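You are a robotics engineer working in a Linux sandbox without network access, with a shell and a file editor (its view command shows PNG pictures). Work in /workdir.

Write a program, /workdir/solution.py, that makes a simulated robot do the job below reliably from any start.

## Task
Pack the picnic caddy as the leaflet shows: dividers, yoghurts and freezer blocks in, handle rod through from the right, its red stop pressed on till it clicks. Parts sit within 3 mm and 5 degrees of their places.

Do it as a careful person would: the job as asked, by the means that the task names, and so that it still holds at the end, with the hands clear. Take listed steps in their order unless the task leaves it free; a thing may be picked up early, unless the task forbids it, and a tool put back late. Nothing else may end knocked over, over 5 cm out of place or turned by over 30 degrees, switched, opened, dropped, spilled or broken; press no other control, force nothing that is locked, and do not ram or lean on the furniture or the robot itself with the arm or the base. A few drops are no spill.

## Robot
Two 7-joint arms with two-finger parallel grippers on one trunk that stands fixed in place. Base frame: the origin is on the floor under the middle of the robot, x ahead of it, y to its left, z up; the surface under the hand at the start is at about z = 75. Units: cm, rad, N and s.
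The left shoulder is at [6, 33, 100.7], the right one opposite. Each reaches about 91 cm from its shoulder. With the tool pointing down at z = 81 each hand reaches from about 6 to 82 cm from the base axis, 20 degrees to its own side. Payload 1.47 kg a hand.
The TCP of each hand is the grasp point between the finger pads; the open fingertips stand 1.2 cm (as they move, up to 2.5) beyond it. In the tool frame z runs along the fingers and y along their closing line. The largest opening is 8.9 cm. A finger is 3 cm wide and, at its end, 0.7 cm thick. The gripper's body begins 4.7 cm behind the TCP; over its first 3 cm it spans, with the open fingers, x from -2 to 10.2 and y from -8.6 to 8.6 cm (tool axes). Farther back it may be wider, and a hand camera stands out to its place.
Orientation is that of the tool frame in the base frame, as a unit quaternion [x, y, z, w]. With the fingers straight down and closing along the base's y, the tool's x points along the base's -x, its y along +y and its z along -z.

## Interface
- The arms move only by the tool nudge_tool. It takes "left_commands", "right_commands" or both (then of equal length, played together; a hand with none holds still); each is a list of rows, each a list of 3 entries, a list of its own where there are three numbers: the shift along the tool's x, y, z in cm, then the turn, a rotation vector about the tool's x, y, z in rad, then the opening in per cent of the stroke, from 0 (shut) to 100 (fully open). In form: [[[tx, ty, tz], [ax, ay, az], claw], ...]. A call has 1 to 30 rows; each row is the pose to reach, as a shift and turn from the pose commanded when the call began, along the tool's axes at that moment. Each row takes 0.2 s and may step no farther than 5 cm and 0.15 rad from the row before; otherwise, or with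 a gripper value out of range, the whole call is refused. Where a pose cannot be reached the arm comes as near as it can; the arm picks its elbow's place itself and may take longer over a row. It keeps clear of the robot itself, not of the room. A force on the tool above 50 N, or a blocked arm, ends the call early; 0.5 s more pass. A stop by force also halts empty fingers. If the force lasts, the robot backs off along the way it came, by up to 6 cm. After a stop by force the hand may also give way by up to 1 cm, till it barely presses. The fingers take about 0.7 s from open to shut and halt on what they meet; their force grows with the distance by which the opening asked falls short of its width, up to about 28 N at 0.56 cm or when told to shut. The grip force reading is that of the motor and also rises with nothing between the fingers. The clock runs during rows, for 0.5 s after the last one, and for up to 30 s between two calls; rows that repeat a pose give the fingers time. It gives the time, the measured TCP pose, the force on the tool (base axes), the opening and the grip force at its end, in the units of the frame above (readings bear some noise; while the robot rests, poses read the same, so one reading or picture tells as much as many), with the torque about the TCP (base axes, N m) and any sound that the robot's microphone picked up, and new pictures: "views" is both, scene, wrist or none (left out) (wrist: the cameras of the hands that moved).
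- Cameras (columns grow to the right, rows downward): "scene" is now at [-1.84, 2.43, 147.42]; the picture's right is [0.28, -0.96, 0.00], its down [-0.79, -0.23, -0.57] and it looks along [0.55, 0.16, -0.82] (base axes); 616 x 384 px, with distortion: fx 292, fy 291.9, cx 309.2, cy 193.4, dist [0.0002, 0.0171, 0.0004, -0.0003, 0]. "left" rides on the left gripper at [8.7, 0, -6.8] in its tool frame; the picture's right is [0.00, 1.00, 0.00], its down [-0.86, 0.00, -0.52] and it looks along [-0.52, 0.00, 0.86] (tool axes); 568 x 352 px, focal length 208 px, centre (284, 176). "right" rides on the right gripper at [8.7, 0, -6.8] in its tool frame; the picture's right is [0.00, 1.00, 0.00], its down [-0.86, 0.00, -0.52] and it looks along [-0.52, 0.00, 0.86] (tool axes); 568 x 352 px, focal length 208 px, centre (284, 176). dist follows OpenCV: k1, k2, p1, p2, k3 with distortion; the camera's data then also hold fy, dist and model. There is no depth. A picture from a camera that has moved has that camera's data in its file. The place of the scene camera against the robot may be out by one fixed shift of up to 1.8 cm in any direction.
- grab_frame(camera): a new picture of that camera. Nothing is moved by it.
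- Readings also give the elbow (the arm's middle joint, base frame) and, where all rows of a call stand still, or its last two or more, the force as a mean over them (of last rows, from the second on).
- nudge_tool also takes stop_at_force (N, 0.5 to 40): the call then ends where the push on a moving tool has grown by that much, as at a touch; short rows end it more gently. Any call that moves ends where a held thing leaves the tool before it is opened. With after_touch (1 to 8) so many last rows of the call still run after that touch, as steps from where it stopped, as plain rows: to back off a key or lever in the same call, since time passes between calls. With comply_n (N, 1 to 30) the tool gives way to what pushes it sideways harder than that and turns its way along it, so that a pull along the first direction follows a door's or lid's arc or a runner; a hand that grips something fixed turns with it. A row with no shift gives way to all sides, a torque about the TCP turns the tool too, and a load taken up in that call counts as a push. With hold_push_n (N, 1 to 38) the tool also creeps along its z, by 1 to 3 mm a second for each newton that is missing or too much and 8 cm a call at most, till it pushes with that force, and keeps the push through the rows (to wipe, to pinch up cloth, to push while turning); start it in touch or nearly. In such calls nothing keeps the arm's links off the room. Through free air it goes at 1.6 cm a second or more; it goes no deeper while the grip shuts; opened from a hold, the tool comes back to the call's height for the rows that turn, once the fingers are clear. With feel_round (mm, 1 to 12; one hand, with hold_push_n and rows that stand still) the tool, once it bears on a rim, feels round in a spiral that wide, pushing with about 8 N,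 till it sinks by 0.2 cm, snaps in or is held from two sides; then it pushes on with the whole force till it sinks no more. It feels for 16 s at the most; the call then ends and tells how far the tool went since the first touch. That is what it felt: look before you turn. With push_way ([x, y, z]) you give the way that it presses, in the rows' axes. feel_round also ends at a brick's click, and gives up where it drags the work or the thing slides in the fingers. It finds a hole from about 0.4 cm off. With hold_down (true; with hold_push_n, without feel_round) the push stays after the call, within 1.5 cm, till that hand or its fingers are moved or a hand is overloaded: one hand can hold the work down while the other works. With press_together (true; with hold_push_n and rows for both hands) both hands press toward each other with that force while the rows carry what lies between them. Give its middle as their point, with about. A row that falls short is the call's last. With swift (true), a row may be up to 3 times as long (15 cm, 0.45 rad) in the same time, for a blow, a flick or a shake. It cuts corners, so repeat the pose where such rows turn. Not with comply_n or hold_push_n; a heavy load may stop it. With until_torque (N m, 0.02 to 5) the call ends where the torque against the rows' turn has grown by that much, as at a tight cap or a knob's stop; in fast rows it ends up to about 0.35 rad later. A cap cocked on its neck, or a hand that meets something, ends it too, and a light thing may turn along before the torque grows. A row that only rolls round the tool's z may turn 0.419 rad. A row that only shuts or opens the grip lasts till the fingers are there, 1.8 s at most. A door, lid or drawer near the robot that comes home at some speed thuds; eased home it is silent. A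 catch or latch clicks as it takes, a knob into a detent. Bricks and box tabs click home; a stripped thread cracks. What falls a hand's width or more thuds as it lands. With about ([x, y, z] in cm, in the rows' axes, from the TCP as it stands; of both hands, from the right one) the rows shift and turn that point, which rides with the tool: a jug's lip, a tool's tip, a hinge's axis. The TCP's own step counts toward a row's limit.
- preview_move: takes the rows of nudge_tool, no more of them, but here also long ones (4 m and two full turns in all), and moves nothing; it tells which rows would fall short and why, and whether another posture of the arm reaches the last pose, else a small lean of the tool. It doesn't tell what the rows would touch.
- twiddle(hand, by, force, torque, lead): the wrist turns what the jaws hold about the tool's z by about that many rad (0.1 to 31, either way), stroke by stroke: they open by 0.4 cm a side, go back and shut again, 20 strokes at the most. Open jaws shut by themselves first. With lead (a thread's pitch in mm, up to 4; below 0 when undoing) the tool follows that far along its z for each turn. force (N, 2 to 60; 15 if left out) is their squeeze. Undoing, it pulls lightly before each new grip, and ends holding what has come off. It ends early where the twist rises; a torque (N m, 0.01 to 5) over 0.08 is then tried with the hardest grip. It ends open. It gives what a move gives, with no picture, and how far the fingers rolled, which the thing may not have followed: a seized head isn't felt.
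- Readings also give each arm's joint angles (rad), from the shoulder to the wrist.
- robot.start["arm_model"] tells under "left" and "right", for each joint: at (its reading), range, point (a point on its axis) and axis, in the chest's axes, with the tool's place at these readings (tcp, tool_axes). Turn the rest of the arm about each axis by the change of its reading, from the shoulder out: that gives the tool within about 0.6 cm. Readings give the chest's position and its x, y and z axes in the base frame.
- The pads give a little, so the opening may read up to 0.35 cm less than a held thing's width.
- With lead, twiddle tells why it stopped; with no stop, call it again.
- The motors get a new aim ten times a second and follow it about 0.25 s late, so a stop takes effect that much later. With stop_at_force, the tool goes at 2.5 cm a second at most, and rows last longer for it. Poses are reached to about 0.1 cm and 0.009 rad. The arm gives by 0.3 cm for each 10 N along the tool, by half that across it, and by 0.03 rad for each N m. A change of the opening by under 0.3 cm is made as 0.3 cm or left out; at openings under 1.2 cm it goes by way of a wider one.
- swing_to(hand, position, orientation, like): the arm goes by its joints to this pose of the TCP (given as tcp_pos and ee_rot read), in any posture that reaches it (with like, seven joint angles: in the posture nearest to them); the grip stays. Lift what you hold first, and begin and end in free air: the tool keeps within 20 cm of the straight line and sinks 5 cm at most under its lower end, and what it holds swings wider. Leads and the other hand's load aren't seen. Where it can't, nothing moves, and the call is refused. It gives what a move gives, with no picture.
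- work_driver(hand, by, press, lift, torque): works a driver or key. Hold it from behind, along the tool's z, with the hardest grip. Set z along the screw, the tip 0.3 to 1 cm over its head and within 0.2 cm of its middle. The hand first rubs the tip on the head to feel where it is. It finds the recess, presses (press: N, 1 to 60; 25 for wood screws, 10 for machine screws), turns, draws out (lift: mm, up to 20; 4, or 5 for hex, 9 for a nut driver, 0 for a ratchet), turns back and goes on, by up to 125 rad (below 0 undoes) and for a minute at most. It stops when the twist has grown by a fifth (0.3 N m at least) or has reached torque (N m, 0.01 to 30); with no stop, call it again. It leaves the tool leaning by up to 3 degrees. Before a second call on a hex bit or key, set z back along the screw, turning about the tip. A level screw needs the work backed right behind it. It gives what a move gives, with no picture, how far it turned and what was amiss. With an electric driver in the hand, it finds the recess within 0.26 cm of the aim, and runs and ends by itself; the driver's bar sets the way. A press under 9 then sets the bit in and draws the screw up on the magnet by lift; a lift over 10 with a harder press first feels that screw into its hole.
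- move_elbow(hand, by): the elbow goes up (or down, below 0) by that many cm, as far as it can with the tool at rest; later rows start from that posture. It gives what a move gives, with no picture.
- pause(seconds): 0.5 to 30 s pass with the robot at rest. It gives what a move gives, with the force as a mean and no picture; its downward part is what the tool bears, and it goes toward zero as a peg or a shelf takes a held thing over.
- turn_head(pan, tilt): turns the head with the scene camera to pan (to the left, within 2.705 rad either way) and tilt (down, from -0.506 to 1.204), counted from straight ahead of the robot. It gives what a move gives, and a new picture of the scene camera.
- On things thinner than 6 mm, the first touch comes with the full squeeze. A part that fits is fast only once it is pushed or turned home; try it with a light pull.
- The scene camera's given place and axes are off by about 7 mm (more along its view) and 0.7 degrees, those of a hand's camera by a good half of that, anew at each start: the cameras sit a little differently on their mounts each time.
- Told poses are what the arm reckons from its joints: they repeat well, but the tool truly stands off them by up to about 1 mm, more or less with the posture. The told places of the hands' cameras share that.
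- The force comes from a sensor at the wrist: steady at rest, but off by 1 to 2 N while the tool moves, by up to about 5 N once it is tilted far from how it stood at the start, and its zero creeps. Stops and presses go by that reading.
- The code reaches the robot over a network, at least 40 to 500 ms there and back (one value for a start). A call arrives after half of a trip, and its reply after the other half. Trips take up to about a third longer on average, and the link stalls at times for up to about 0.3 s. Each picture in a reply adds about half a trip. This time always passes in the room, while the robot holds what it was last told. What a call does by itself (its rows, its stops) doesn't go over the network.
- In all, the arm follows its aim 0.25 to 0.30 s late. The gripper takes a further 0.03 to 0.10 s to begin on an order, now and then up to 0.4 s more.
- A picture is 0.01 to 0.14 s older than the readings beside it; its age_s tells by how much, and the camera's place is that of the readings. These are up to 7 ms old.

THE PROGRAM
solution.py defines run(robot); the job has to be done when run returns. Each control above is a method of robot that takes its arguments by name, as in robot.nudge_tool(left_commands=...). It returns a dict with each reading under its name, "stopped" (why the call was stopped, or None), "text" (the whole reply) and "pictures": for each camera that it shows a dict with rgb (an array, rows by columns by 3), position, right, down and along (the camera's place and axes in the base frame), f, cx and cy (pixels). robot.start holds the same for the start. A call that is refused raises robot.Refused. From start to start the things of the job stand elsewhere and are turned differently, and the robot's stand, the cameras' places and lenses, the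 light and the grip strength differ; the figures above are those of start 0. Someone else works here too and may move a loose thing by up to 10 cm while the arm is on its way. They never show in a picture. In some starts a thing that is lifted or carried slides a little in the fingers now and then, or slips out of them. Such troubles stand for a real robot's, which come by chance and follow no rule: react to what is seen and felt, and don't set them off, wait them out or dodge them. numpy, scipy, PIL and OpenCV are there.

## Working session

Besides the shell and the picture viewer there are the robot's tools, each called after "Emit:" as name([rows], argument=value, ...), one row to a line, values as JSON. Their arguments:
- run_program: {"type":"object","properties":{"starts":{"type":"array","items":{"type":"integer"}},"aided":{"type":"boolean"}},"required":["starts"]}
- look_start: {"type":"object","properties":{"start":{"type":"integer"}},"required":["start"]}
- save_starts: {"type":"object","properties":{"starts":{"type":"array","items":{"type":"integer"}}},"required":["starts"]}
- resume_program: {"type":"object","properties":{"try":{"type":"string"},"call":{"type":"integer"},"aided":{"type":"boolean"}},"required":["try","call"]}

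Start 0 reads:
clock: 0.0
left_tcp_pos: [36.17, 28.92, 112.21]
left_ee_rot: [0.0, 1.0, -0.001, 0.0]
left_wrist_force: [0.0, 0.0, 0.0]
left_torque: [0.0, 0.0, 0.0]
left_opening: 8.88
left_grip_force: 0.0
left_joint angles: [1.264, -0.831, -0.646, 2.075, -0.468, 1.761, -2.443]
left_elbow: [3.3, 51.9, 123.62]
right_tcp_pos: [45.98, -5.4, 110.76]
right_ee_rot: [0.001, 1.0, 0.0, 0.0]
right_wrist_force: [0.0, 0.0, 0.0]
right_torque: [0.0, 0.0, 0.0]
right_opening: 8.88
right_grip_force: 0.0
right_joint angles: [0.475, 0.037, 0.134, 1.595, -0.005, 1.51, -2.532]
right_elbow: [11.27, -29.51, 129.8]
chest position: [-0.01, 0.0, 100.71]
chest axes: [[1.0, -0.0002, 0.0], [0.0002, 1.0, 0.0], [0.0, 0.0, 1.0]]
head pan, tilt: [0.283, 0.96]
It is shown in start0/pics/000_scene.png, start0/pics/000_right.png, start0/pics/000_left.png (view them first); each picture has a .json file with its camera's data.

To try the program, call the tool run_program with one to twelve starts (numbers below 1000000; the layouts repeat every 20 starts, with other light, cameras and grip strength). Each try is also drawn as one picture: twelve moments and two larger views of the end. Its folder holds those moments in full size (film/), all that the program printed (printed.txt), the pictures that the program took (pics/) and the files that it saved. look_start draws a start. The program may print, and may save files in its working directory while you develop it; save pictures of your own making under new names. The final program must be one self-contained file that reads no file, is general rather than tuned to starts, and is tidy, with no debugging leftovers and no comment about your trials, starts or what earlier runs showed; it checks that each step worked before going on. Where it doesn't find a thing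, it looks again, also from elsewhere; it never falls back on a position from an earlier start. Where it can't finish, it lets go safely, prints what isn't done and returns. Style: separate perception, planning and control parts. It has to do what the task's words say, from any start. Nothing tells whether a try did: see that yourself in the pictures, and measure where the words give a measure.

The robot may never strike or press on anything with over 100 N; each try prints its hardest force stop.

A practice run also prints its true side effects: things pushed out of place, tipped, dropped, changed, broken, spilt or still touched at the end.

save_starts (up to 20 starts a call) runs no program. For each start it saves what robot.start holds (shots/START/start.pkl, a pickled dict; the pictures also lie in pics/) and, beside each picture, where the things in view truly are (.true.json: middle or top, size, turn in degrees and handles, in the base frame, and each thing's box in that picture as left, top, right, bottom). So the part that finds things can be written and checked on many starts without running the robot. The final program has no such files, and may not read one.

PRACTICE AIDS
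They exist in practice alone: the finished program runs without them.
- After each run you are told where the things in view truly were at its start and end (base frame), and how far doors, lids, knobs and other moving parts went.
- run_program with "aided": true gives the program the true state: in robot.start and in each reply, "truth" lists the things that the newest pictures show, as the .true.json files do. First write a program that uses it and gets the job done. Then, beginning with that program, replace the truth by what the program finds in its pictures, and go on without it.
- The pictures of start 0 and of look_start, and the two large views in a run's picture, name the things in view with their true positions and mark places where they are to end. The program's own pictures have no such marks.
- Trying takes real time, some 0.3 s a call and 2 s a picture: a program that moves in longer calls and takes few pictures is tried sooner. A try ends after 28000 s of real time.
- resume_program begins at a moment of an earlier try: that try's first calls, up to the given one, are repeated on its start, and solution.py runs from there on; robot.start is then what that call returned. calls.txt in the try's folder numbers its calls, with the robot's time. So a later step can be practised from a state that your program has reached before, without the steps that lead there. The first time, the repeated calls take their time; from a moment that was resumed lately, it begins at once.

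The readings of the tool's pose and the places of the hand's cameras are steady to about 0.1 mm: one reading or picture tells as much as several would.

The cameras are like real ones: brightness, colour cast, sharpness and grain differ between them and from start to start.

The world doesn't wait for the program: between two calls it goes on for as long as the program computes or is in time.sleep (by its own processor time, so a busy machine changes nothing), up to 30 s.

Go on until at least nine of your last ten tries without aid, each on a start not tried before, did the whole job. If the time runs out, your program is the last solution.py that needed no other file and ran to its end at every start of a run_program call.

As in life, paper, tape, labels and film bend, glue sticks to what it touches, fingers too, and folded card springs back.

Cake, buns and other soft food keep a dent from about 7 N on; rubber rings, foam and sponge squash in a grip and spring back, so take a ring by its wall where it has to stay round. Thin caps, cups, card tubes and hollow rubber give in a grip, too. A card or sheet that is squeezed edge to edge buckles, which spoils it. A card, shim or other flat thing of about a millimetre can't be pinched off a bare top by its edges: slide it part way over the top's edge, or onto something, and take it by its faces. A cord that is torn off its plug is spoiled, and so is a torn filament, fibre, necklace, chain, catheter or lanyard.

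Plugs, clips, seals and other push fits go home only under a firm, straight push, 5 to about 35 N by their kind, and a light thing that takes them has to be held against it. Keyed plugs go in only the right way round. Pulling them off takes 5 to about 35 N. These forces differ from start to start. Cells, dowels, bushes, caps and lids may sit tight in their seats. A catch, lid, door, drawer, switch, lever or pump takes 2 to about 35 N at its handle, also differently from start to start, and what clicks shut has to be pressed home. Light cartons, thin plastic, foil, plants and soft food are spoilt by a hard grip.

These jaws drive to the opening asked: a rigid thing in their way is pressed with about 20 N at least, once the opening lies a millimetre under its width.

```bash
cd /workdir; ls -laR . | head -60; cat start0/pics/*.json; nproc; free -g; python3 -V; python3 -c "import cv2, scipy, numpy; print(cv2.__version__, scipy.__version__, numpy.__version__)"
```

```text
.:
total 16
drwxr-xr-x  4 agent agent 4096 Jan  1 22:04 .
drwxr-xr-x 22 root  root  4096 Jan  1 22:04 ..
drwxr-xr-x  2 agent agent 4096 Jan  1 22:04 pics
drwxr-xr-x  3 agent agent 4096 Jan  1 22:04 start0

./pics:
total 8
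drwxr-xr-x 2 agent agent 4096 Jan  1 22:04 .
drwxr-xr-x 4 agent agent 4096 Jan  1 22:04 ..

./start0:
total 12
drwxr-xr-x 3 agent agent 4096 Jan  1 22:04 .
drwxr-xr-x 4 agent agent 4096 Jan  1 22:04 ..
drwxr-xr-x 2 agent agent 4096 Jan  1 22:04 pics

./start0/pics:
total 1052
drwxr-xr-x 2 agent agent   4096 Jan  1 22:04 .
drwxr-xr-x 3 agent agent   4096 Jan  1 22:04 ..
-rw-r--r-- 1 agent agent    193 Jan  1  1970 000_left.json
-rw-r--r-- 1 agent agent 327854 Jan  1  1970 000_left.png
-rw-r--r-- 1 agent agent    193 Jan  1  1970 000_right.json
-rw-r--r-- 1 agent agent 337774 Jan  1  1970 000_right.png
-rw-r--r-- 1 agent agent    273 Jan  1  1970 000_scene.json
-rw-r--r-- 1 agent agent 384179 Jan  1  1970 000_scene.png
{"position": [27.5, 28.93, 118.83], "right": [-0.0001, 1.0, 0.0003], "down": [0.8559, -0.0001, 0.5172], "along": [0.5172, 0.0002, -0.8559], "f": 208.4, "cx": 284.0, "cy": 176.0, "age_s": 0.042}{"position": [37.35, -5.36, 117.55], "right": [0.0013, 1.0, 0.0009], "down": [0.8559, -0.0015, 0.5172], "along": [0.5172, 0.0002, -0.8559], "f": 208.4, "cx": 284.0, "cy": 176.0, "age_s": 0.018}{"position": [-1.84, 2.43, 147.42], "right": [0.2789, -0.9603, 0.0], "down": [-0.7868, -0.2285, -0.5734], "along": [0.5506, 0.1599, -0.8193], "f": 292.0, "cx": 309.2, "cy": 193.4, "fy": 291.9, "dist": [0.0002, 0.0171, 0.0004, -0.0003, 0], "model": "radial", "age_s": 0.032}2
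               total        used        free      shared  buff/cache   available
Mem:               3           0           3           0           0           3
Swap:              0           0           0
Python 3.13.15
4.12.0 1.16.1 2.3.5
```

View /workdir/start0/pics/000_scene.png

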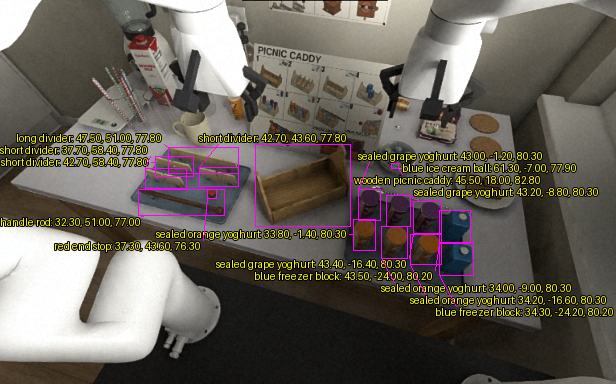

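View /workdir/start0/pics/000_right.png

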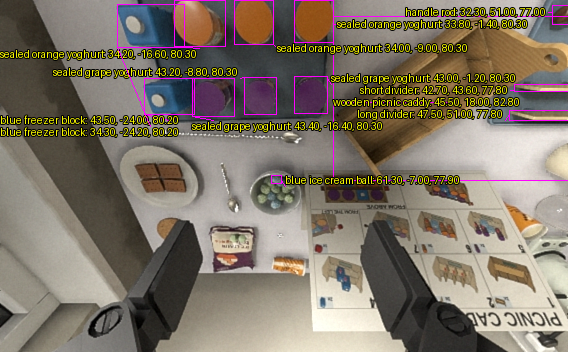

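View /workdir/start0/pics/000_left.png

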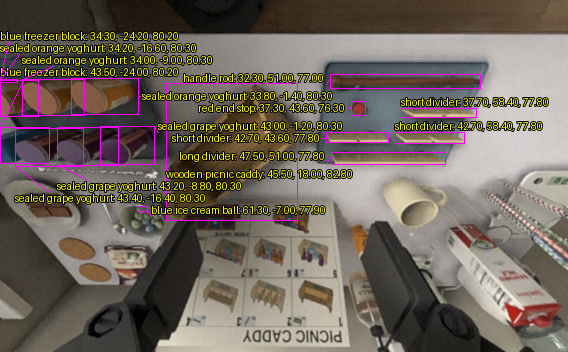

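Emit:
save_starts(starts=[0,1,2,3,4,5,6,7,8,9,10,11,12,13,14,15,16,17,18,19])

```text
shots/0: start.pkl, pics/000_scene.true.json, pics/000_right.true.json, pics/000_left.true.json
shots/1: start.pkl, pics/000_scene.true.json, pics/000_right.true.json, pics/000_left.true.json
shots/2: start.pkl, pics/000_scene.true.json, pics/000_right.true.json, pics/000_left.true.json
shots/3: start.pkl, pics/000_scene.true.json, pics/000_right.true.json, pics/000_left.true.json
shots/4: start.pkl, pics/000_scene.true.json, pics/000_right.true.json, pics/000_left.true.json
shots/5: start.pkl, pics/000_scene.true.json, pics/000_right.true.json, pics/000_left.true.json
shots/6: start.pkl, pics/000_scene.true.json, pics/000_right.true.json, pics/000_left.true.json
shots/7: start.pkl, pics/000_scene.true.json, pics/000_right.true.json, pics/000_left.true.json
shots/8: start.pkl, pics/000_scene.true.json, pics/000_right.true.json, pics/000_left.true.json
shots/9: start.pkl, pics/000_scene.true.json, pics/000_right.true.json, pics/000_left.true.json
shots/10: start.pkl, pics/000_scene.true.json, pics/000_right.true.json, pics/000_left.true.json
shots/11: start.pkl, pics/000_scene.true.json, pics/000_right.true.json, pics/000_left.true.json
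shots/12: start.pkl, pics/000_scene.true.json, pics/000_right.true.json, pics/000_left.true.json
shots/13: start.pkl, pics/000_scene.true.json, pics/000_right.true.json, pics/000_left.true.json
shots/14: start.pkl, pics/000_scene.true.json, pics/000_right.true.json, pics/000_left.true.json
shots/15: start.pkl, pics/000_scene.true.json, pics/000_right.true.json, pics/000_left.true.json
shots/16: start.pkl, pics/000_scene.true.json, pics/000_right.true.json, pics/000_left.true.json
shots/17: start.pkl, pics/000_scene.true.json, pics/000_right.true.json, pics/000_left.true.json
shots/18: start.pkl, pics/000_scene.true.json, pics/000_right.true.json, pics/000_left.true.json
shots/19: start.pkl, pics/000_scene.true.json, pics/000_right.true.json, pics/000_left.true.json
```

```bash
cd /workdir; ls -R shots/0; cat shots/0/pics/000_scene.true.json; echo; python3 -c "
import pickle
s=pickle.load(open('shots/0/start.pkl','rb'))
for k,v in s.items():
    if k=='pictures':
        for c,p in v.items(): print(c,{a:(b if a!='rgb' else b.shape) for a,b in p.items()})
    else: print(k,':',v)
"
```

```text
shots/0:
pics
start.pkl

shots/0/pics:
000_left.json
000_left.png
000_left.true.json
000_right.json
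000_right.png
000_right.true.json
000_scene.json
000_scene.png
000_scene.true.json
{"time_s": 0.0, "things": [{"name": "wooden picnic caddy", "centre": [45.5, 18.0, 82.8], "size": [24.3, 12.5, 15.7], "yaw": 130.0, "tilt": 0, "foot_top_z": [75.0, 90.7], "box": [255, 144, 350, 226]}, {"name": "short divider", "centre": [42.7, 58.4, 77.8], "size": [11.4, 0.5, 4.8], "yaw": -90.0, "tilt": 0, "foot_top_z": [75.4, 80.2], "box": [155, 156, 193, 176]}, {"name": "short divider", "centre": [42.7, 43.6, 77.8], "size": [11.4, 0.5, 4.8], "yaw": -90.0, "tilt": 0, "foot_top_z": [75.4, 80.2], "box": [199, 167, 238, 186]}, {"name": "short divider", "centre": [37.7, 58.4, 77.8], "size": [11.4, 0.5, 4.8], "yaw": -90.0, "tilt": 0, "foot_top_z": [75.4, 80.2], "box": [145, 168, 186, 188]}, {"name": "long divider", "centre": [47.5, 51.0, 77.8], "size": [22.8, 0.5, 4.8], "yaw": -90.0, "tilt": 0, "foot_top_z": [75.4, 80.2], "box": [168, 147, 238, 173]}, {"name": "handle rod", "centre": [32.3, 51.0, 77.0], "size": [2.3, 2.3, 27.0], "yaw": -74.0, "tilt": 90, "foot_top_z": [75.9, 78.1], "box": [138, 189, 224, 215]}, {"name": "sealed grape yoghurt", "centre": [43.0, -1.2, 80.3], "size": [4.6, 4.6, 9.8], "yaw": -89.0, "tilt": 0, "foot_top_z": [75.4, 85.2], "box": [358, 189, 380, 220]}, {"name": "sealed grape yoghurt", "centre": [43.2, -8.8, 80.3], "size": [4.6, 4.6, 9.8], "yaw": -89.0, "tilt": 0, "foot_top_z": [75.4, 85.2], "box": [386, 195, 410, 226]}, {"name": "sealed grape yoghurt", "centre": [43.4, -16.4, 80.3], "size": [4.6, 4.6, 9.8], "yaw": -89.0, "tilt": 0, "foot_top_z": [75.4, 85.2], "box": [413, 201, 441, 233]}, {"name": "blue freezer block", "centre": [43.5, -24.0, 80.2], "size": [4.4, 4.4, 9.7], "yaw": -89.0, "tilt": 0, "foot_top_z": [75.4, 85.1], "box": [439, 210, 470, 243]}, {"name": "sealed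 orange yoghurt", "centre": [33.8, -1.4, 80.3], "size": [4.6, 4.6, 9.8], "yaw": -89.0, "tilt": 0, "foot_top_z": [75.4, 85.2], "box": [353, 219, 375, 250]}, {"name": "sealed orange yoghurt", "centre": [34.0, -9.0, 80.3], "size": [4.6, 4.6, 9.8], "yaw": -89.0, "tilt": 0, "foot_top_z": [75.4, 85.2], "box": [381, 226, 407, 258]}, {"name": "sealed orange yoghurt", "centre": [34.2, -16.6, 80.3], "size": [4.6, 4.6, 9.8], "yaw": -89.0, "tilt": 0, "foot_top_z": [75.4, 85.2], "box": [410, 234, 441, 264]}, {"name": "blue freezer block", "centre": [34.3, -24.2, 80.2], "size": [4.4, 4.4, 9.7], "yaw": -89.0, "tilt": 0, "foot_top_z": [75.4, 85.1], "box": [439, 242, 473, 275]}, {"name": "red end stop", "centre": [37.3, 43.6, 76.3], "size": [2.3, 2.3, 1.8], "yaw": -90.0, "tilt": 0, "foot_top_z": [75.4, 77.2], "box": [207, 189, 216, 198]}, {"name": "blue ice cream ball", "centre": [61.3, -7.0, 77.9], "size": [2.4, 2.4, 2.4], "yaw": -10.0, "tilt": 1, "foot_top_z": [76.7, 79.1], "box": [391, 163, 398, 168]}]}
stopped : None
text : clock: 0.0
left_tcp_pos: [36.17, 28.92, 112.21]
left_ee_rot: [0.0, 1.0, -0.001, 0.0]
left_wrist_force: [0.0, 0.0, 0.0]
left_torque: [0.0, 0.0, 0.0]
left_opening: 8.88
left_grip_force: 0.0
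left_joint angles: [1.264, -0.831, -0.646, 2.075, -0.468, 1.761, -2.443]
left_elbow: [3.3, 51.9, 123.62]
right_tcp_pos: [45.98, -5.4, 110.76]
right_ee_rot: [0.001, 1.0, 0.0, 0.0]
right_wrist_force: [0.0, 0.0, 0.0]
right_torque: [0.0, 0.0, 0.0]
right_opening: 8.88
right_grip_force: 0.0
right_joint angles: [0.475, 0.037, 0.134, 1.595, -0.005, 1.51, -2.532]
right_elbow: [11.27, -29.51, 129.8]
chest position: [-0.01, 0.0, 100.71]
chest axes: [[1.0, -0.0002, 0.0], [0.0002, 1.0, 0.0], [0.0, 0.0, 1.0]]
head pan, tilt: [0.283, 0.96]
clock : 0.0
left_tcp_pos : [36.17, 28.92, 112.21]
left_ee_rot : [0.0, 1.0, -0.001, 0.0]
left_wrist_force : [0.0, 0.0, 0.0]
left_torque : [0.0, 0.0, 0.0]
left_opening : 8.88
left_grip_force : 0.0
left_joint angles : [1.264, -0.831, -0.646, 2.075, -0.468, 1.761, -2.443]
left_elbow : [3.3, 51.9, 123.62]
right_tcp_pos : [45.98, -5.4, 110.76]
right_ee_rot : [0.001, 1.0, 0.0, 0.0]
right_wrist_force : [0.0, 0.0, 0.0]
right_torque : [0.0, 0.0, 0.0]
right_opening : 8.88
right_grip_force : 0.0
right_joint angles : [0.475, 0.037, 0.134, 1.595, -0.005, 1.51, -2.532]
right_elbow : [11.27, -29.51, 129.8]
chest position : [-0.01, 0.0, 100.71]
chest axes : [[1.0, -0.0002, 0.0], [0.0002, 1.0, 0.0], [0.0, 0.0, 1.0]]
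head pan, tilt : [0.283, 0.96]
scene {'position': array([ -1.84,   2.43, 147.42]), 'right': array([ 0.2789, -0.9603,  0.    ]), 'down': array([-0.7868, -0.2285, -0.5734]), 'along': array([ 0.5506,  0.1599, -0.8193]), 'f': 292.0, 'cx': 309.2, 'cy': 193.4, 'fy': 291.9, 'dist': array([ 0.0002,  0.0171,  0.0004, -0.0003,  0.    ]), 'model': 'radial', 'age_s': 0.032, 'rgb': (384, 616, 3)}
right {'position': array([ 37.35,  -5.36, 117.55]), 'right': array([1.3e-03, 1.0e+00, 9.0e-04]), 'down': array([ 0.8559, -0.0015,  0.5172]), 'along': array([ 5.172e-01,  2.000e-04, -8.559e-01]), 'f': 208.4, 'cx': 284.0, 'cy': 176.0, 'age_s': 0.018, 'rgb': (352, 568, 3)}
left {'position': array([ 27.5 ,  28.93, 118.83]), 'right': array([-1.e-04,  1.e+00,  3.e-04]), 'down': array([ 8.559e-01, -1.000e-04,  5.172e-01]), 'along': array([ 5.172e-01,  2.000e-04, -8.559e-01]), 'f': 208.4, 'cx': 284.0, 'cy': 176.0, 'age_s': 0.042, 'rgb': (352, 568, 3)}
arm_model : {'left': {'at': [1.26397, -0.83025, -0.6456, 2.07485, -0.46862, 1.76156, -2.44329], 'range': [[-3.05433, 3.05433], [-2.02458, 2.05949], [-3.05433, 3.05433], [-0.05236, 3.15905], [-3.05433, 3.05433], [-1.65806, 3.10669], [-3.05433, 3.05433]], 'point': [[6.0, 33.0, 0.0], [6.0, 33.0, 0.0], [-0.53, 53.62, 19.77], [3.33, 51.87, 22.86], [30.35, 33.81, 36.17], [30.35, 33.81, 36.17], [36.17, 28.92, 26.48]], 'axis': [[0.0, 0.0, -1.0], [0.9533, 0.302, 0.0], [0.2229, -0.7036, -0.6747], [0.6388, 0.6283, -0.4441], [-0.7525, 0.6305, -0.1904], [0.6424, 0.7664, -0.0008], [0.0, 0.0011, 1.0]], 'slides': [False, False, False, False, False, False, False], 'tcp': [36.17, 28.9, 11.5], 'tool_axes': [[-1.0, -0.0007, 0.0], [-0.0007, 1.0, -0.0011], [0.0, -0.0011, -1.0]]}, 'right': {'at': [0.47456, 0.03683, 0.13352, 1.59523, -0.00524, 1.50988, -2.53247], 'range': [[-3.05433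, 3.05433], [-2.02458, 2.05949], [-3.05433, 3.05433], [-0.05236, 3.15905], [-3.05433, 3.05433], [-1.65806, 3.10669], [-3.05433, 3.05433]], 'point': [[6.0, -33.0, 0.0], [6.0, -33.0, 0.0], [6.96, -32.51, 29.28], [11.27, -29.51, 29.09], [39.73, -9.73, 34.73], [39.73, -9.73, 34.73], [45.97, -5.39, 25.03]], 'axis': [[0.0, 0.0, 1.0], [-0.457, 0.8895, 0.0], [0.0328, 0.0169, 0.9993], [-0.5713, 0.8207, 0.0049], [0.819, 0.5705, -0.061], [-0.5716, 0.8206, -0.0004], [0.0001, -0.0004, -1.0]], 'slides': [False, False, False, False, False, False, False], 'tcp': [45.97, -5.4, 10.05], 'tool_axes': [[-1.0, 0.0008, -0.0001], [0.0008, 1.0, -0.0004], [0.0001, -0.0004, -1.0]]}}
```

```bash
cd /workdir; cat > summ.py <<'E'
import json,pickle
for s in range(20):
    st=pickle.load(open(f'shots/{s}/start.pkl','rb'))
    print('==',s,st['left_tcp_pos'],st['right_tcp_pos'],st['head pan, tilt'],st['chest position'],st['left_ee_rot'],st['right_ee_rot'])
    seen={}
    for c in ['scene','left','right']:
        for t in json.load(open(f'shots/{s}/pics/000_{c}.true.json'))['things']:
            seen[(t['name'],tuple(t['centre']))]=t
    for k,t in sorted(seen.items()):
        print('   ',t['name'],t['centre'],t['size'],t['yaw'],t['tilt'],t['foot_top_z'],{a:b for a,b in t.items() if a not in('name','centre','size','yaw','tilt','foot_top_z','box')} or '')
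E
python3 summ.py | head -150
```

```text
== 0 [36.17, 28.92, 112.21] [45.98, -5.4, 110.76] [0.283, 0.96] [-0.01, 0.0, 100.71] [0.0, 1.0, -0.001, 0.0] [0.001, 1.0, 0.0, 0.0]
    blue freezer block [34.3, -24.2, 80.2] [4.4, 4.4, 9.7] -89.0 0 [75.4, 85.1] 
    blue freezer block [43.5, -24.0, 80.2] [4.4, 4.4, 9.7] -89.0 0 [75.4, 85.1] 
    blue ice cream ball [61.3, -7.0, 77.9] [2.4, 2.4, 2.4] -10.0 1 [76.7, 79.1] 
    handle rod [32.3, 51.0, 77.0] [2.3, 2.3, 27.0] -74.0 90 [75.9, 78.1] 
    long divider [47.5, 51.0, 77.8] [22.8, 0.5, 4.8] -90.0 0 [75.4, 80.2] 
    red end stop [37.3, 43.6, 76.3] [2.3, 2.3, 1.8] -90.0 0 [75.4, 77.2] 
    sealed grape yoghurt [43.0, -1.2, 80.3] [4.6, 4.6, 9.8] -89.0 0 [75.4, 85.2] 
    sealed grape yoghurt [43.2, -8.8, 80.3] [4.6, 4.6, 9.8] -89.0 0 [75.4, 85.2] 
    sealed grape yoghurt [43.4, -16.4, 80.3] [4.6, 4.6, 9.8] -89.0 0 [75.4, 85.2] 
    sealed orange yoghurt [33.8, -1.4, 80.3] [4.6, 4.6, 9.8] -89.0 0 [75.4, 85.2] 
    sealed orange yoghurt [34.0, -9.0, 80.3] [4.6, 4.6, 9.8] -89.0 0 [75.4, 85.2] 
    sealed orange yoghurt [34.2, -16.6, 80.3] [4.6, 4.6, 9.8] -89.0 0 [75.4, 85.2] 
    short divider [37.7, 58.4, 77.8] [11.4, 0.5, 4.8] -90.0 0 [75.4, 80.2] 
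    short divider [42.7, 43.6, 77.8] [11.4, 0.5, 4.8] -90.0 0 [75.4, 80.2] 
    short divider [42.7, 58.4, 77.8] [11.4, 0.5, 4.8] -90.0 0 [75.4, 80.2] 
    wooden picnic caddy [45.5, 18.0, 82.8] [24.3, 12.5, 15.7] 130.0 0 [75.0, 90.7] 
== 1 [40.03, 33.57, 105.43] [45.44, -8.66, 102.55] [0.34, 0.983] [-0.01, 0.01, 100.7] [0.0, 1.0, 0.0, 0.0] [0.0, 1.0, 0.001, 0.0]
    blue freezer block [33.6, -22.5, 80.2] [4.4, 4.4, 9.7] -90.0 0 [75.4, 85.1] 
    blue freezer block [42.8, -22.6, 80.2] [4.4, 4.4, 9.7] -90.0 0 [75.4, 85.1] 
    handle rod [32.1, 49.9, 77.0] [2.3, 2.3, 27.0] -75.0 90 [75.9, 78.1] 
    long divider [47.3, 49.7, 77.8] [22.8, 0.5, 4.8] -90.0 0 [75.4, 80.2] 
    red end stop [37.1, 42.4, 76.3] [2.3, 2.3, 1.8] -90.0 0 [75.4, 77.2] 
    right caddy tray [38.3, -11.1, 75.6] [30.0, 21.0, 1.2] -90.0 0 [75.0, 76.2] 
    sealed grape yoghurt [42.9, -15.0, 80.3] [4.6, 4.6, 9.8] -90.0 0 [75.4, 85.2] 
    sealed grape yoghurt [42.9, -7.4, 80.3] [4.6, 4.6, 9.8] -90.0 0 [75.4, 85.2] 
    sealed grape yoghurt [42.9, 0.2, 80.3] [4.6, 4.6, 9.8] -90.0 0 [75.4, 85.2] 
    sealed orange yoghurt [33.7, -14.9, 80.3] [4.6, 4.6, 9.8] -90.0 0 [75.4, 85.2] 
    sealed orange yoghurt [33.7, -7.3, 80.3] [4.6, 4.6, 9.8] -90.0 0 [75.4, 85.2] 
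    sealed orange yoghurt [33.7, 0.3, 80.3] [4.6, 4.6, 9.8] -90.0 0 [75.4, 85.2] 
    short divider [37.6, 57.2, 77.8] [11.4, 0.5, 4.8] -90.0 0 [75.4, 80.2] 
    short divider [42.5, 42.4, 77.8] [11.4, 0.5, 4.8] -90.0 0 [75.4, 80.2] 
    short divider [42.6, 57.2, 77.8] [11.4, 0.5, 4.8] -90.0 0 [75.4, 80.2] 
    wooden picnic caddy [46.4, 20.5, 82.8] [24.3, 12.5, 15.7] -86.0 0 [75.0, 90.7] 
== 2 [36.56, 14.06, 108.28] [36.93, -13.09, 110.19] [0.134, 0.873] [-0.0, -0.0, 100.7] [0.0, 1.0, 0.0, 0.0] [0.0, 1.0, 0.0, 0.0]
    blue freezer block [49.6, -34.2, 80.2] [4.4, 4.4, 9.7] -87.0 0 [75.4, 85.1] 
    blue freezer block [58.8, -33.7, 80.2] [4.4, 4.4, 9.7] -87.0 0 [75.4, 85.1] 
    handle rod [45.9, 42.0, 77.0] [2.3, 2.3, 27.0] -77.0 90 [75.9, 78.1] 
    long divider [61.1, 41.2, 77.8] [22.8, 0.5, 4.8] -93.0 0 [75.4, 80.2] 
    red end stop [50.6, 34.3, 76.3] [2.3, 2.3, 1.8] -93.0 0 [75.4, 77.2] 
    right caddy tray [53.6, -22.6, 75.6] [30.0, 21.0, 1.2] -87.0 0 [75.0, 76.2] 
    sealed grape yoghurt [57.7, -11.0, 80.3] [4.6, 4.6, 9.8] -87.0 0 [75.4, 85.2] 
    sealed grape yoghurt [58.1, -18.5, 80.3] [4.6, 4.6, 9.8] -87.0 0 [75.4, 85.2] 
    sealed grape yoghurt [58.4, -26.1, 80.3] [4.6, 4.6, 9.8] -87.0 0 [75.4, 85.2] 
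    sealed orange yoghurt [48.5, -11.4, 80.3] [4.6, 4.6, 9.8] -87.0 0 [75.4, 85.2] 
    sealed orange yoghurt [48.9, -19.0, 80.3] [4.6, 4.6, 9.8] -87.0 0 [75.4, 85.2] 
    sealed orange yoghurt [49.2, -26.6, 80.3] [4.6, 4.6, 9.8] -87.0 0 [75.4, 85.2] 
    short divider [51.7, 49.1, 77.8] [11.4, 0.5, 4.8] -93.0 0 [75.4, 80.2] 
    short divider [56.0, 34.1, 77.8] [11.4, 0.5, 4.8] -93.0 0 [75.4, 80.2] 
    short divider [56.7, 48.9, 77.8] [11.4, 0.5, 4.8] -93.0 0 [75.4, 80.2] 
    wooden picnic caddy [60.6, 9.9, 82.8] [24.3, 12.5, 15.7] -88.0 0 [75.0, 90.7] 
== 3 [37.6, 26.89, 111.92] [38.81, -5.25, 107.1] [0.202, 0.906] [-0.0, -0.01, 100.7] [-0.001, 1.0, 0.001, 0.0] [0.0, 1.0, 0.0, 0.0]
    blue freezer block [39.3, -25.0, 80.2] [4.4, 4.4, 9.7] -90.0 0 [75.4, 85.1] 
    blue freezer block [48.5, -25.0, 80.2] [4.4, 4.4, 9.7] -90.0 0 [75.4, 85.1] 
    handle rod [36.3, 49.6, 77.0] [2.3, 2.3, 27.0] -78.0 90 [75.9, 78.1] 
    long divider [51.5, 48.6, 77.8] [22.8, 0.5, 4.8] -94.0 0 [75.4, 80.2] 
    red end stop [40.8, 41.9, 76.3] [2.3, 2.3, 1.8] -94.0 0 [75.4, 77.2] 
    right caddy tray [43.9, -13.6, 75.6] [30.0, 21.0, 1.2] -90.0 0 [75.0, 76.2] 
    sealed grape yoghurt [48.5, -17.4, 80.3] [4.6, 4.6, 9.8] -90.0 0 [75.4, 85.2] 
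    sealed grape yoghurt [48.5, -9.8, 80.3] [4.6, 4.6, 9.8] -90.0 0 [75.4, 85.2] 
    sealed grape yoghurt [48.5, -2.2, 80.3] [4.6, 4.6, 9.8] -90.0 0 [75.4, 85.2] 
    sealed orange yoghurt [39.3, -17.4, 80.3] [4.6, 4.6, 9.8] -90.0 0 [75.4, 85.2] 
    sealed orange yoghurt [39.3, -9.8, 80.3] [4.6, 4.6, 9.8] -90.0 0 [75.4, 85.2] 
    sealed orange yoghurt [39.3, -2.2, 80.3] [4.6, 4.6, 9.8] -90.0 0 [75.4, 85.2] 
    short divider [42.2, 56.7, 77.8] [11.4, 0.5, 4.8] -94.0 0 [75.4, 80.2] 
    short divider [46.2, 41.5, 77.8] [11.4, 0.5, 4.8] -94.0 0 [75.4, 80.2] 
    short divider [47.2, 56.3, 77.8] [11.4, 0.5, 4.8] -94.0 0 [75.4, 80.2] 
    wooden picnic caddy [52.6, 18.5, 82.8] [24.3, 12.5, 15.7] -101.0 0 [75.0, 90.7] 
== 4 [29.76, 65.33, 102.08] [37.56, -11.04, 107.94] [0.297, 0.859] [-0.01, 0.01, 100.7] [0.0, 1.0, 0.0, 0.0] [-0.001, 1.0, 0.0, -0.001]
    blue freezer block [49.9, -21.4, 80.2] [4.4, 4.4, 9.7] -90.0 0 [75.4, 85.1] 
    blue freezer block [59.1, -21.4, 80.2] [4.4, 4.4, 9.7] -90.0 0 [75.4, 85.1] 
    handle rod [46.4, 56.6, 77.0] [2.3, 2.3, 27.0] -73.0 90 [75.9, 78.1] 
    long divider [61.6, 57.0, 77.8] [22.8, 0.5, 4.8] -89.0 0 [75.4, 80.2] 
    red end stop [51.6, 49.3, 76.3] [2.3, 2.3, 1.8] -89.0 0 [75.4, 77.2] 
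    right caddy tray [54.5, -10.0, 75.6] [30.0, 21.0, 1.2] -90.0 0 [75.0, 76.2] 
    sealed grape yoghurt [59.1, -13.8, 80.3] [4.6, 4.6, 9.8] -90.0 0 [75.4, 85.2] 
    sealed grape yoghurt [59.1, -6.2, 80.3] [4.6, 4.6, 9.8] -90.0 0 [75.4, 85.2] 
    sealed grape yoghurt [59.1, 1.4, 80.3] [4.6, 4.6, 9.8] -90.0 0 [75.4, 85.2] 
    sealed orange yoghurt [49.9, -13.8, 80.3] [4.6, 4.6, 9.8] -90.0 0 [75.4, 85.2] 
    sealed orange yoghurt [49.9, -6.2, 80.3] [4.6, 4.6, 9.8] -90.0 0 [75.4, 85.2] 
    sealed orange yoghurt [49.9, 1.4, 80.3] [4.6, 4.6, 9.8] -90.0 0 [75.4, 85.2] 
    short divider [51.6, 64.1, 77.8] [11.4, 0.5, 4.8] -89.0 0 [75.4, 80.2] 
    short divider [56.6, 64.2, 77.8] [11.4, 0.5, 4.8] -89.0 0 [75.4, 80.2] 
    short divider [57.0, 49.4, 77.8] [11.4, 0.5, 4.8] -89.0 0 [75.4, 80.2] 
    wooden picnic caddy [58.8, 16.9, 82.8] [24.3, 12.5, 15.7] -170.0 0 [75.0, 90.7] 
== 5 [37.86, 10.07, 108.1] [39.98, -23.3, 106.86] [-0.086, 0.963] [0.0, 0.0, 100.7] [0.0, 1.0, -0.001, 0.001] [-0.001, 1.0, 0.0, 0.001]
    blue freezer block [34.1, -42.0, 80.2] [4.4, 4.4, 9.7] -88.0 0 [75.4, 85.1] 
    blue freezer block [43.3, -41.7, 80.2] [4.4, 4.4, 9.7] -88.0 0 [75.4, 85.1] 
    handle rod [31.4, 30.6, 77.0] [2.3, 2.3, 27.0] -74.0 90 [75.9, 78.1] 
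    long divider [46.6, 30.6, 77.8] [22.8, 0.5, 4.8] -90.0 0 [75.4, 80.2] 
    red end stop [36.4, 23.2, 76.3] [2.3, 2.3, 1.8] -90.0 0 [75.4, 77.2] 
    right caddy tray [38.3, -30.5, 75.6] [30.0, 21.0, 1.2] -88.0 0 [75.0, 76.2] 
    sealed grape yoghurt [42.4, -18.9, 80.3] [4.6, 4.6, 9.8] -88.0 0 [75.4, 85.2] 
    sealed grape yoghurt [42.7, -26.5, 80.3] [4.6, 4.6, 9.8] -88.0 0 [75.4, 85.2] 
    sealed grape yoghurt [43.0, -34.1, 80.3] [4.6, 4.6, 9.8] -88.0 0 [75.4, 85.2] 
    sealed orange yoghurt [33.2, -19.2, 80.3] [4.6, 4.6, 9.8] -88.0 0 [75.4, 85.2] 
    sealed orange yoghurt [33.5, -26.8, 80.3] [4.6, 4.6, 9.8] -88.0 0 [75.4, 85.2] 
    sealed orange yoghurt [33.8, -34.4, 80.3] [4.6, 4.6, 9.8] -88.0 0 [75.4, 85.2] 
    short divider [36.8, 38.0, 77.8] [11.4, 0.5, 4.8] -90.0 0 [75.4, 80.2] 
    short divider [41.8, 23.2, 77.8] [11.4, 0.5, 4.8] -90.0 0 [75.4, 80.2] 
    short divider [41.8, 38.0, 77.8] [11.4, 0.5, 4.8] -90.0 0 [75.4, 80.2] 
    wooden picnic caddy [49.0, 0.0, 82.8] [24.3, 12.5, 15.7] -95.0 0 [75.0, 90.7] 
== 6 [45.79, 6.8, 101.68] [38.24, -31.74, 108.65] [-0.086, 0.935] [-0.01, 0.0, 100.71] [0.0, 1.0, 0.0, 0.0] [0.002, 1.0, 0.0, 0.001]
    blue freezer block [39.3, -43.5, 80.2] [4.4, 4.4, 9.7] -87.0 0 [75.4, 85.1] 
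    blue freezer block [48.5, -43.0, 80.2] [4.4, 4.4, 9.7] -87.0 0 [75.4, 85.1] 
    handle rod [35.5, 31.3, 77.0] [2.3, 2.3, 27.0] -76.0 90 [75.9, 78.1] 
    long divider [50.7, 30.8, 77.8] [22.8, 0.5, 4.8] -92.0 0 [75.4, 80.2] 
    red end stop [40.3, 23.8, 76.3] [2.3, 2.3, 1.8] -92.0 0 [75.4, 77.2] 
    right caddy tray [43.2, -31.8, 75.6] [30.0, 21.0, 1.2] -87.0 0 [75.0, 76.2] 
    sealed grape yoghurt [47.2, -20.2, 80.3] [4.6, 4.6, 9.8] -87.0 0 [75.4, 85.2] 
    sealed grape yoghurt [47.6, -27.8, 80.3] [4.6, 4.6, 9.8] -87.0 0 [75.4, 85.2] 
    sealed grape yoghurt [48.1, -35.4, 80.3] [4.6, 4.6, 9.8] -87.0 0 [75.4, 85.2] 
    sealed orange yoghurt [38.0, -20.7, 80.3] [4.6, 4.6, 9.8] -87.0 0 [75.4, 85.2] 
    sealed orange yoghurt [38.4, -28.3, 80.3] [4.6, 4.6, 9.8] -87.0 0 [75.4, 85.2] 
    sealed orange yoghurt [38.9, -35.9, 80.3] [4.6, 4.6, 9.8] -87.0 0 [75.4, 85.2] 
    short divider [41.2, 38.5, 77.8] [11.4, 0.5, 4.8] -92.0 0 [75.4, 80.2] 
    short divider [45.7, 23.6, 77.8] [11.4, 0.5, 4.8] -92.0 0 [75.4, 80.2] 
    short divider [46.2, 38.4, 77.8] [11.4, 0.5, 4.8] -92.0 0 [75.4, 80.2] 
    wooden picnic caddy [55.7, 1.1, 82.8] [24.3, 12.5, 15.7] -86.0 0 [75.0, 90.7] 
== 7 [43.31, 16.42, 101.91] [36.54, -14.17, 108.15] [0.082, 0.869] [0.0, 0.01, 100.69] [0.0, 1.0, 0.0, 0.0] [0.001, 1.0, 0.001, 0.001]
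    blue freezer block [44.3, -31.1, 80.2] [4.4, 4.4, 9.7] -90.0 0 [75.4, 85.1] 
    blue freezer block [53.5, -31.1, 80.2] [4.4, 4.4, 9.7] -90.0 0 [75.4, 85.1] 
    handle rod [42.0, 40.7, 77.0] [2.3, 2.3, 27.0] -73.0 90 [75.9, 78.1] 
    long divider [57.2, 41.0, 77.8] [22.8, 0.5, 4.8] -89.0 0 [75.4, 80.2] 
    red end stop [47.2, 33.4, 76.3] [2.3, 2.3, 1.8] -89.0 0 [75.4, 77.2] 
    right caddy tray [48.9, -19.7, 75.6] [30.0, 21.0, 1.2] -90.0 0 [75.0, 76.2] 
    sealed grape yoghurt [53.5, -23.5, 80.3] [4.6, 4.6, 9.8] -90.0 0 [75.4, 85.2] 
    sealed grape yoghurt [53.5, -15.9, 80.3] [4.6, 4.6, 9.8] -90.0 0 [75.4, 85.2] 
    sealed grape yoghurt [53.5, -8.3, 80.3] [4.6, 4.6, 9.8] -90.0 0 [75.4, 85.2] 
    sealed orange yoghurt [44.3, -23.5, 80.3] [4.6, 4.6, 9.8] -90.0 0 [75.4, 85.2] 
    sealed orange yoghurt [44.3, -15.9, 80.3] [4.6, 4.6, 9.8] -90.0 0 [75.4, 85.2] 
    sealed orange yoghurt [44.3, -8.3, 80.3] [4.6, 4.6, 9.8] -90.0 0 [75.4, 85.2] 
    short divider [47.3, 48.2, 77.8] [11.4, 0.5, 4.8] -89.0 0 [75.4, 80.2] 
    short divider [52.3, 48.3, 77.8] [11.4, 0.5, 4.8] -89.0 0 [75.4, 80.2] 
    short divider [52.6, 33.5, 77.8] [11.4, 0.5, 4.8] -89.0 0 [75.4, 80.2] 
    wooden picnic caddy [59.6, 10.9, 82.8] [24.3, 12.5, 15.7] -95.0 0 [75.0, 90.7] 
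== 8 [36.54, 14.1, 108.28] [43.25, -16.65, 105.05] [0.047, 0.956] [-0.01, 0.01, 100.69] [0.0, 1.0, 0.0, 0.001] [0.002, 1.0, -0.001, 0.001]
    blue freezer block [34.1, -33.5, 80.2] [4.4, 4.4, 9.7] -89.0 0 [75.4, 85.1] 
    blue freezer block [43.3, -33.3, 80.2] [4.4, 4.4, 9.7] -89.0 0 [75.4, 85.1] 
    handle rod [32.3, 41.0, 77.0] [2.3, 2.3, 27.0] -74.0 90 [75.9, 78.1] 
    long divider [47.5, 41.0, 77.8] [22.8, 0.5, 4.8] -90.0 0 [75.4, 80.2] 
    red end stop [37.3, 33.6, 76.3] [2.3, 2.3, 1.8] -90.0 0 [75.4, 77.2] 
    right caddy tray [38.5, -22.0, 75.6] [30.0, 21.0, 1.2] -89.0 0 [75.0, 76.2] 
    sealed grape yoghurt [42.9, -10.5, 80.3] [4.6, 4.6, 9.8] -89.0 0 [75.4, 85.2] 
    sealed grape yoghurt [43.0, -18.1, 80.3] [4.6, 4.6, 9.8] -89.0 0 [75.4, 85.2] 
    sealed grape yoghurt [43.2, -25.7, 80.3] [4.6, 4.6, 9.8] -89.0 0 [75.4, 85.2] 
    sealed orange yoghurt [33.7, -10.7, 80.3] [4.6, 4.6, 9.8] -89.0 0 [75.4, 85.2] 
    sealed orange yoghurt [33.8, -18.3, 80.3] [4.6, 4.6, 9.8] -89.0 0 [75.4, 85.2] 
    sealed orange yoghurt [34.0, -25.9, 80.3] [4.6, 4.6, 9.8] -89.0 0 [75.4, 85.2] 
    short divider [37.7, 48.4, 77.8] [11.4, 0.5, 4.8] -90.0 0 [75.4, 80.2] Traceback (most recent call last):
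  File "/workdir/summ.py", line 10, in <module>
    print('   ',t['name'],t['centre'],t['size'],t['yaw'],t['tilt'],t['foot_top_z'],{a:b for a,b in t.items() if a not in('name','centre','size','yaw','tilt','foot_top_z','box')} or '')
    ~~~~~^^^^^^^^^^^^^^^^^^^^^^^^^^^^^^^^^^^^^^^^^^^^^^^^^^^^^^^^^^^^^^^^^^^^^^^^^^^^^^^^^^^^^^^^^^^^^^^^^^^^^^^^^^^^^^^^^^^^^^^^^^^^^^^^^^^^^^^^^^^^^^^^^^^^^^^^^^^^^^^^^^^^^^^^^^^^^^^
BrokenPipeError: [Errno 32] Broken pipe
```

```bash
cd /workdir; python3 -c "
from PIL import Image
for k in range(3):
    W=Image.new('RGB',(616*3,384*3))
    for i in range(9):
        s=k*9+i
        if s<20: W.paste(Image.open(f'shots/{s}/pics/000_scene.png'),(616*(i%3),384*(i//3)))
    W.save(f'm{k}.png')
"
```

```text
(no output)
```

View /workdir/m0.png

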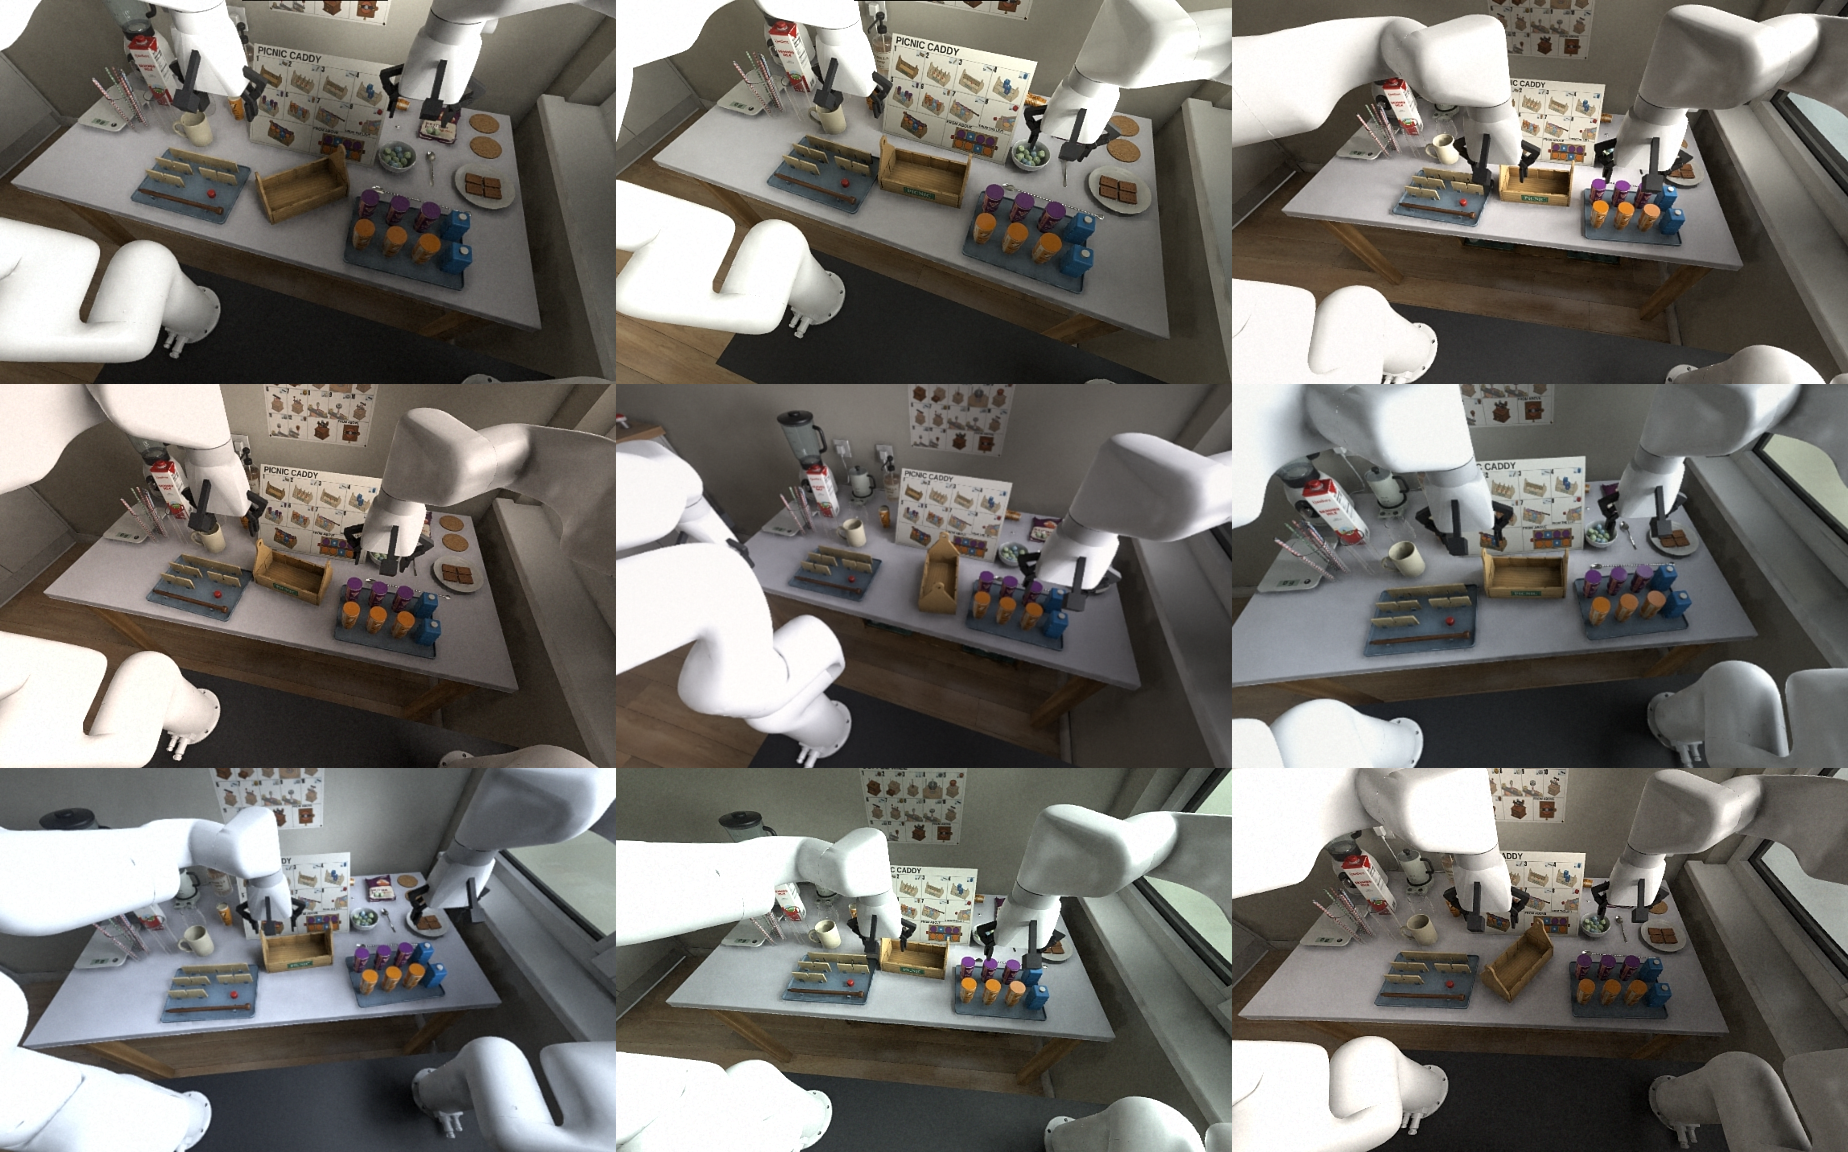

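```bash
cd /workdir; cat > summ.py <<'E'
import json,pickle
for s in range(20):
    st=pickle.load(open(f'shots/{s}/start.pkl','rb'))
    seen={}
    for c in ['scene','left','right']:
        for t in json.load(open(f'shots/{s}/pics/000_{c}.true.json'))['things']:
            seen[(t['name'],tuple(t['centre']))]=t
    o=[]
    for k,t in sorted(seen.items()):
        if any(w in t['name'] for w in ['caddy','long','rod','stop']) or not any(w in t['name'] for w in ['yog','free','div']):
            o.append(f"{t['name'][:6]} {t['centre'][:2]} {t['yaw']:.0f}")
    print(s,st['left_tcp_pos'],st['right_tcp_pos'],' | '.join(o), len(seen))
E
python3 summ.py
```

```text
0 [36.17, 28.92, 112.21] [45.98, -5.4, 110.76] blue i [61.3, -7.0] -10 | handle [32.3, 51.0] -74 | long d [47.5, 51.0] -90 | red en [37.3, 43.6] -90 | wooden [45.5, 18.0] 130 16
1 [40.03, 33.57, 105.43] [45.44, -8.66, 102.55] handle [32.1, 49.9] -75 | long d [47.3, 49.7] -90 | red en [37.1, 42.4] -90 | right  [38.3, -11.1] -90 | wooden [46.4, 20.5] -86 16
2 [36.56, 14.06, 108.28] [36.93, -13.09, 110.19] handle [45.9, 42.0] -77 | long d [61.1, 41.2] -93 | red en [50.6, 34.3] -93 | right  [53.6, -22.6] -87 | wooden [60.6, 9.9] -88 16
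3 [37.6, 26.89, 111.92] [38.81, -5.25, 107.1] handle [36.3, 49.6] -78 | long d [51.5, 48.6] -94 | red en [40.8, 41.9] -94 | right  [43.9, -13.6] -90 | wooden [52.6, 18.5] -101 16
4 [29.76, 65.33, 102.08] [37.56, -11.04, 107.94] handle [46.4, 56.6] -73 | long d [61.6, 57.0] -89 | red en [51.6, 49.3] -89 | right  [54.5, -10.0] -90 | wooden [58.8, 16.9] -170 16
5 [37.86, 10.07, 108.1] [39.98, -23.3, 106.86] handle [31.4, 30.6] -74 | long d [46.6, 30.6] -90 | red en [36.4, 23.2] -90 | right  [38.3, -30.5] -88 | wooden [49.0, 0.0] -95 16
6 [45.79, 6.8, 101.68] [38.24, -31.74, 108.65] handle [35.5, 31.3] -76 | long d [50.7, 30.8] -92 | red en [40.3, 23.8] -92 | right  [43.2, -31.8] -87 | wooden [55.7, 1.1] -86 16
7 [43.31, 16.42, 101.91] [36.54, -14.17, 108.15] handle [42.0, 40.7] -73 | long d [57.2, 41.0] -89 | red en [47.2, 33.4] -89 | right  [48.9, -19.7] -90 | wooden [59.6, 10.9] -95 16
8 [36.54, 14.1, 108.28] [43.25, -16.65, 105.05] handle [32.3, 41.0] -74 | long d [47.5, 41.0] -90 | red en [37.3, 33.6] -90 | right  [38.5, -22.0] -89 | wooden [45.2, 11.1] 145 16
9 [38.58, 25.47, 106.5] [38.4, -7.89, 111.67] handle [36.4, 49.6] -73 | long d [51.6, 49.9] -89 | red en [41.6, 42.3] -89 | right  [44.2, -10.5] -91 | wooden [53.8, 19.8] -85 16
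10 [38.45, 7.27, 112.1] [42.81, -32.0, 104.16] handle [35.8, 33.4] -72 | long d [51.0, 33.9] -88 | red en [41.0, 26.2] -88 | right  [43.3, -31.6] -88 | wooden [49.6, 0.4] 138 16
11 [40.65, 39.31, 110.84] [46.25, -0.58, 106.39] handle [36.0, 56.4] -73 | long d [51.2, 56.8] -88 | red en [41.2, 49.1] -88 | right  [43.0, -10.0] -92 | wooden [51.6, 26.6] -81 16
12 [35.46, 16.58, 110.21] [40.62, -22.23, 105.24] handle [36.5, 38.6] -74 | long d [51.7, 38.6] -90 | red en [41.5, 31.2] -90 | right  [43.1, -25.3] -88 | wooden [55.0, 8.4] -103 16
13 [44.46, 12.8, 103.96] [35.33, -16.8, 110.81] handle [36.4, 36.3] -75 | left c [43.6, 36.2] -91 | long d [51.6, 36.1] -91 | red en [41.2, 28.8] -91 | wooden [53.0, 5.1] -96 16
14 [44.18, 13.75, 105.88] [40.05, -23.34, 109.14] caddy  [65.5, 5.5] -90 | handle [25.7, 37.1] -72 | long d [40.9, 37.7] -87 | red en [31.1, 29.9] -87 | wooden [39.8, 7.1] -90 16
15 [45.48, 25.36, 101.83] [35.98, -15.45, 111.23] handle [46.7, 43.0] -72 | left c [53.9, 43.2] -88 | long d [61.9, 43.5] -88 | red en [51.9, 35.8] -88 | wooden [59.4, 10.6] -92 16
16 [41.69, 20.18, 102.13] [44.89, -11.28, 103.92] blue i [56.3, -12.0] -10 | handle [25.4, 46.7] -73 | long d [40.6, 46.9] -89 | red en [30.5, 39.4] -89 | wooden [40.9, 15.4] 95 16
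17 [42.8, 17.63, 105.0] [40.3, -22.76, 107.65] handle [30.2, 36.9] -73 | long d [45.4, 37.2] -89 | red en [35.3, 29.6] -89 | right  [39.2, -24.6] -90 | wooden [48.2, 6.0] -76 16
18 [43.08, 25.86, 108.26] [43.21, -16.49, 102.81] handle [41.5, 48.7] -77 | long d [56.7, 48.0] -93 | red en [46.2, 41.1] -93 | right  [48.0, -15.4] -91 | wooden [55.8, 15.1] -70 16
19 [36.83, 13.44, 111.52] [40.0, -23.25, 107.68] handle [35.7, 38.1] -71 | long d [50.9, 38.8] -87 | red en [41.1, 30.9] -87 | right  [42.5, -28.3] -91 | wooden [49.5, 5.1] -72 16
```

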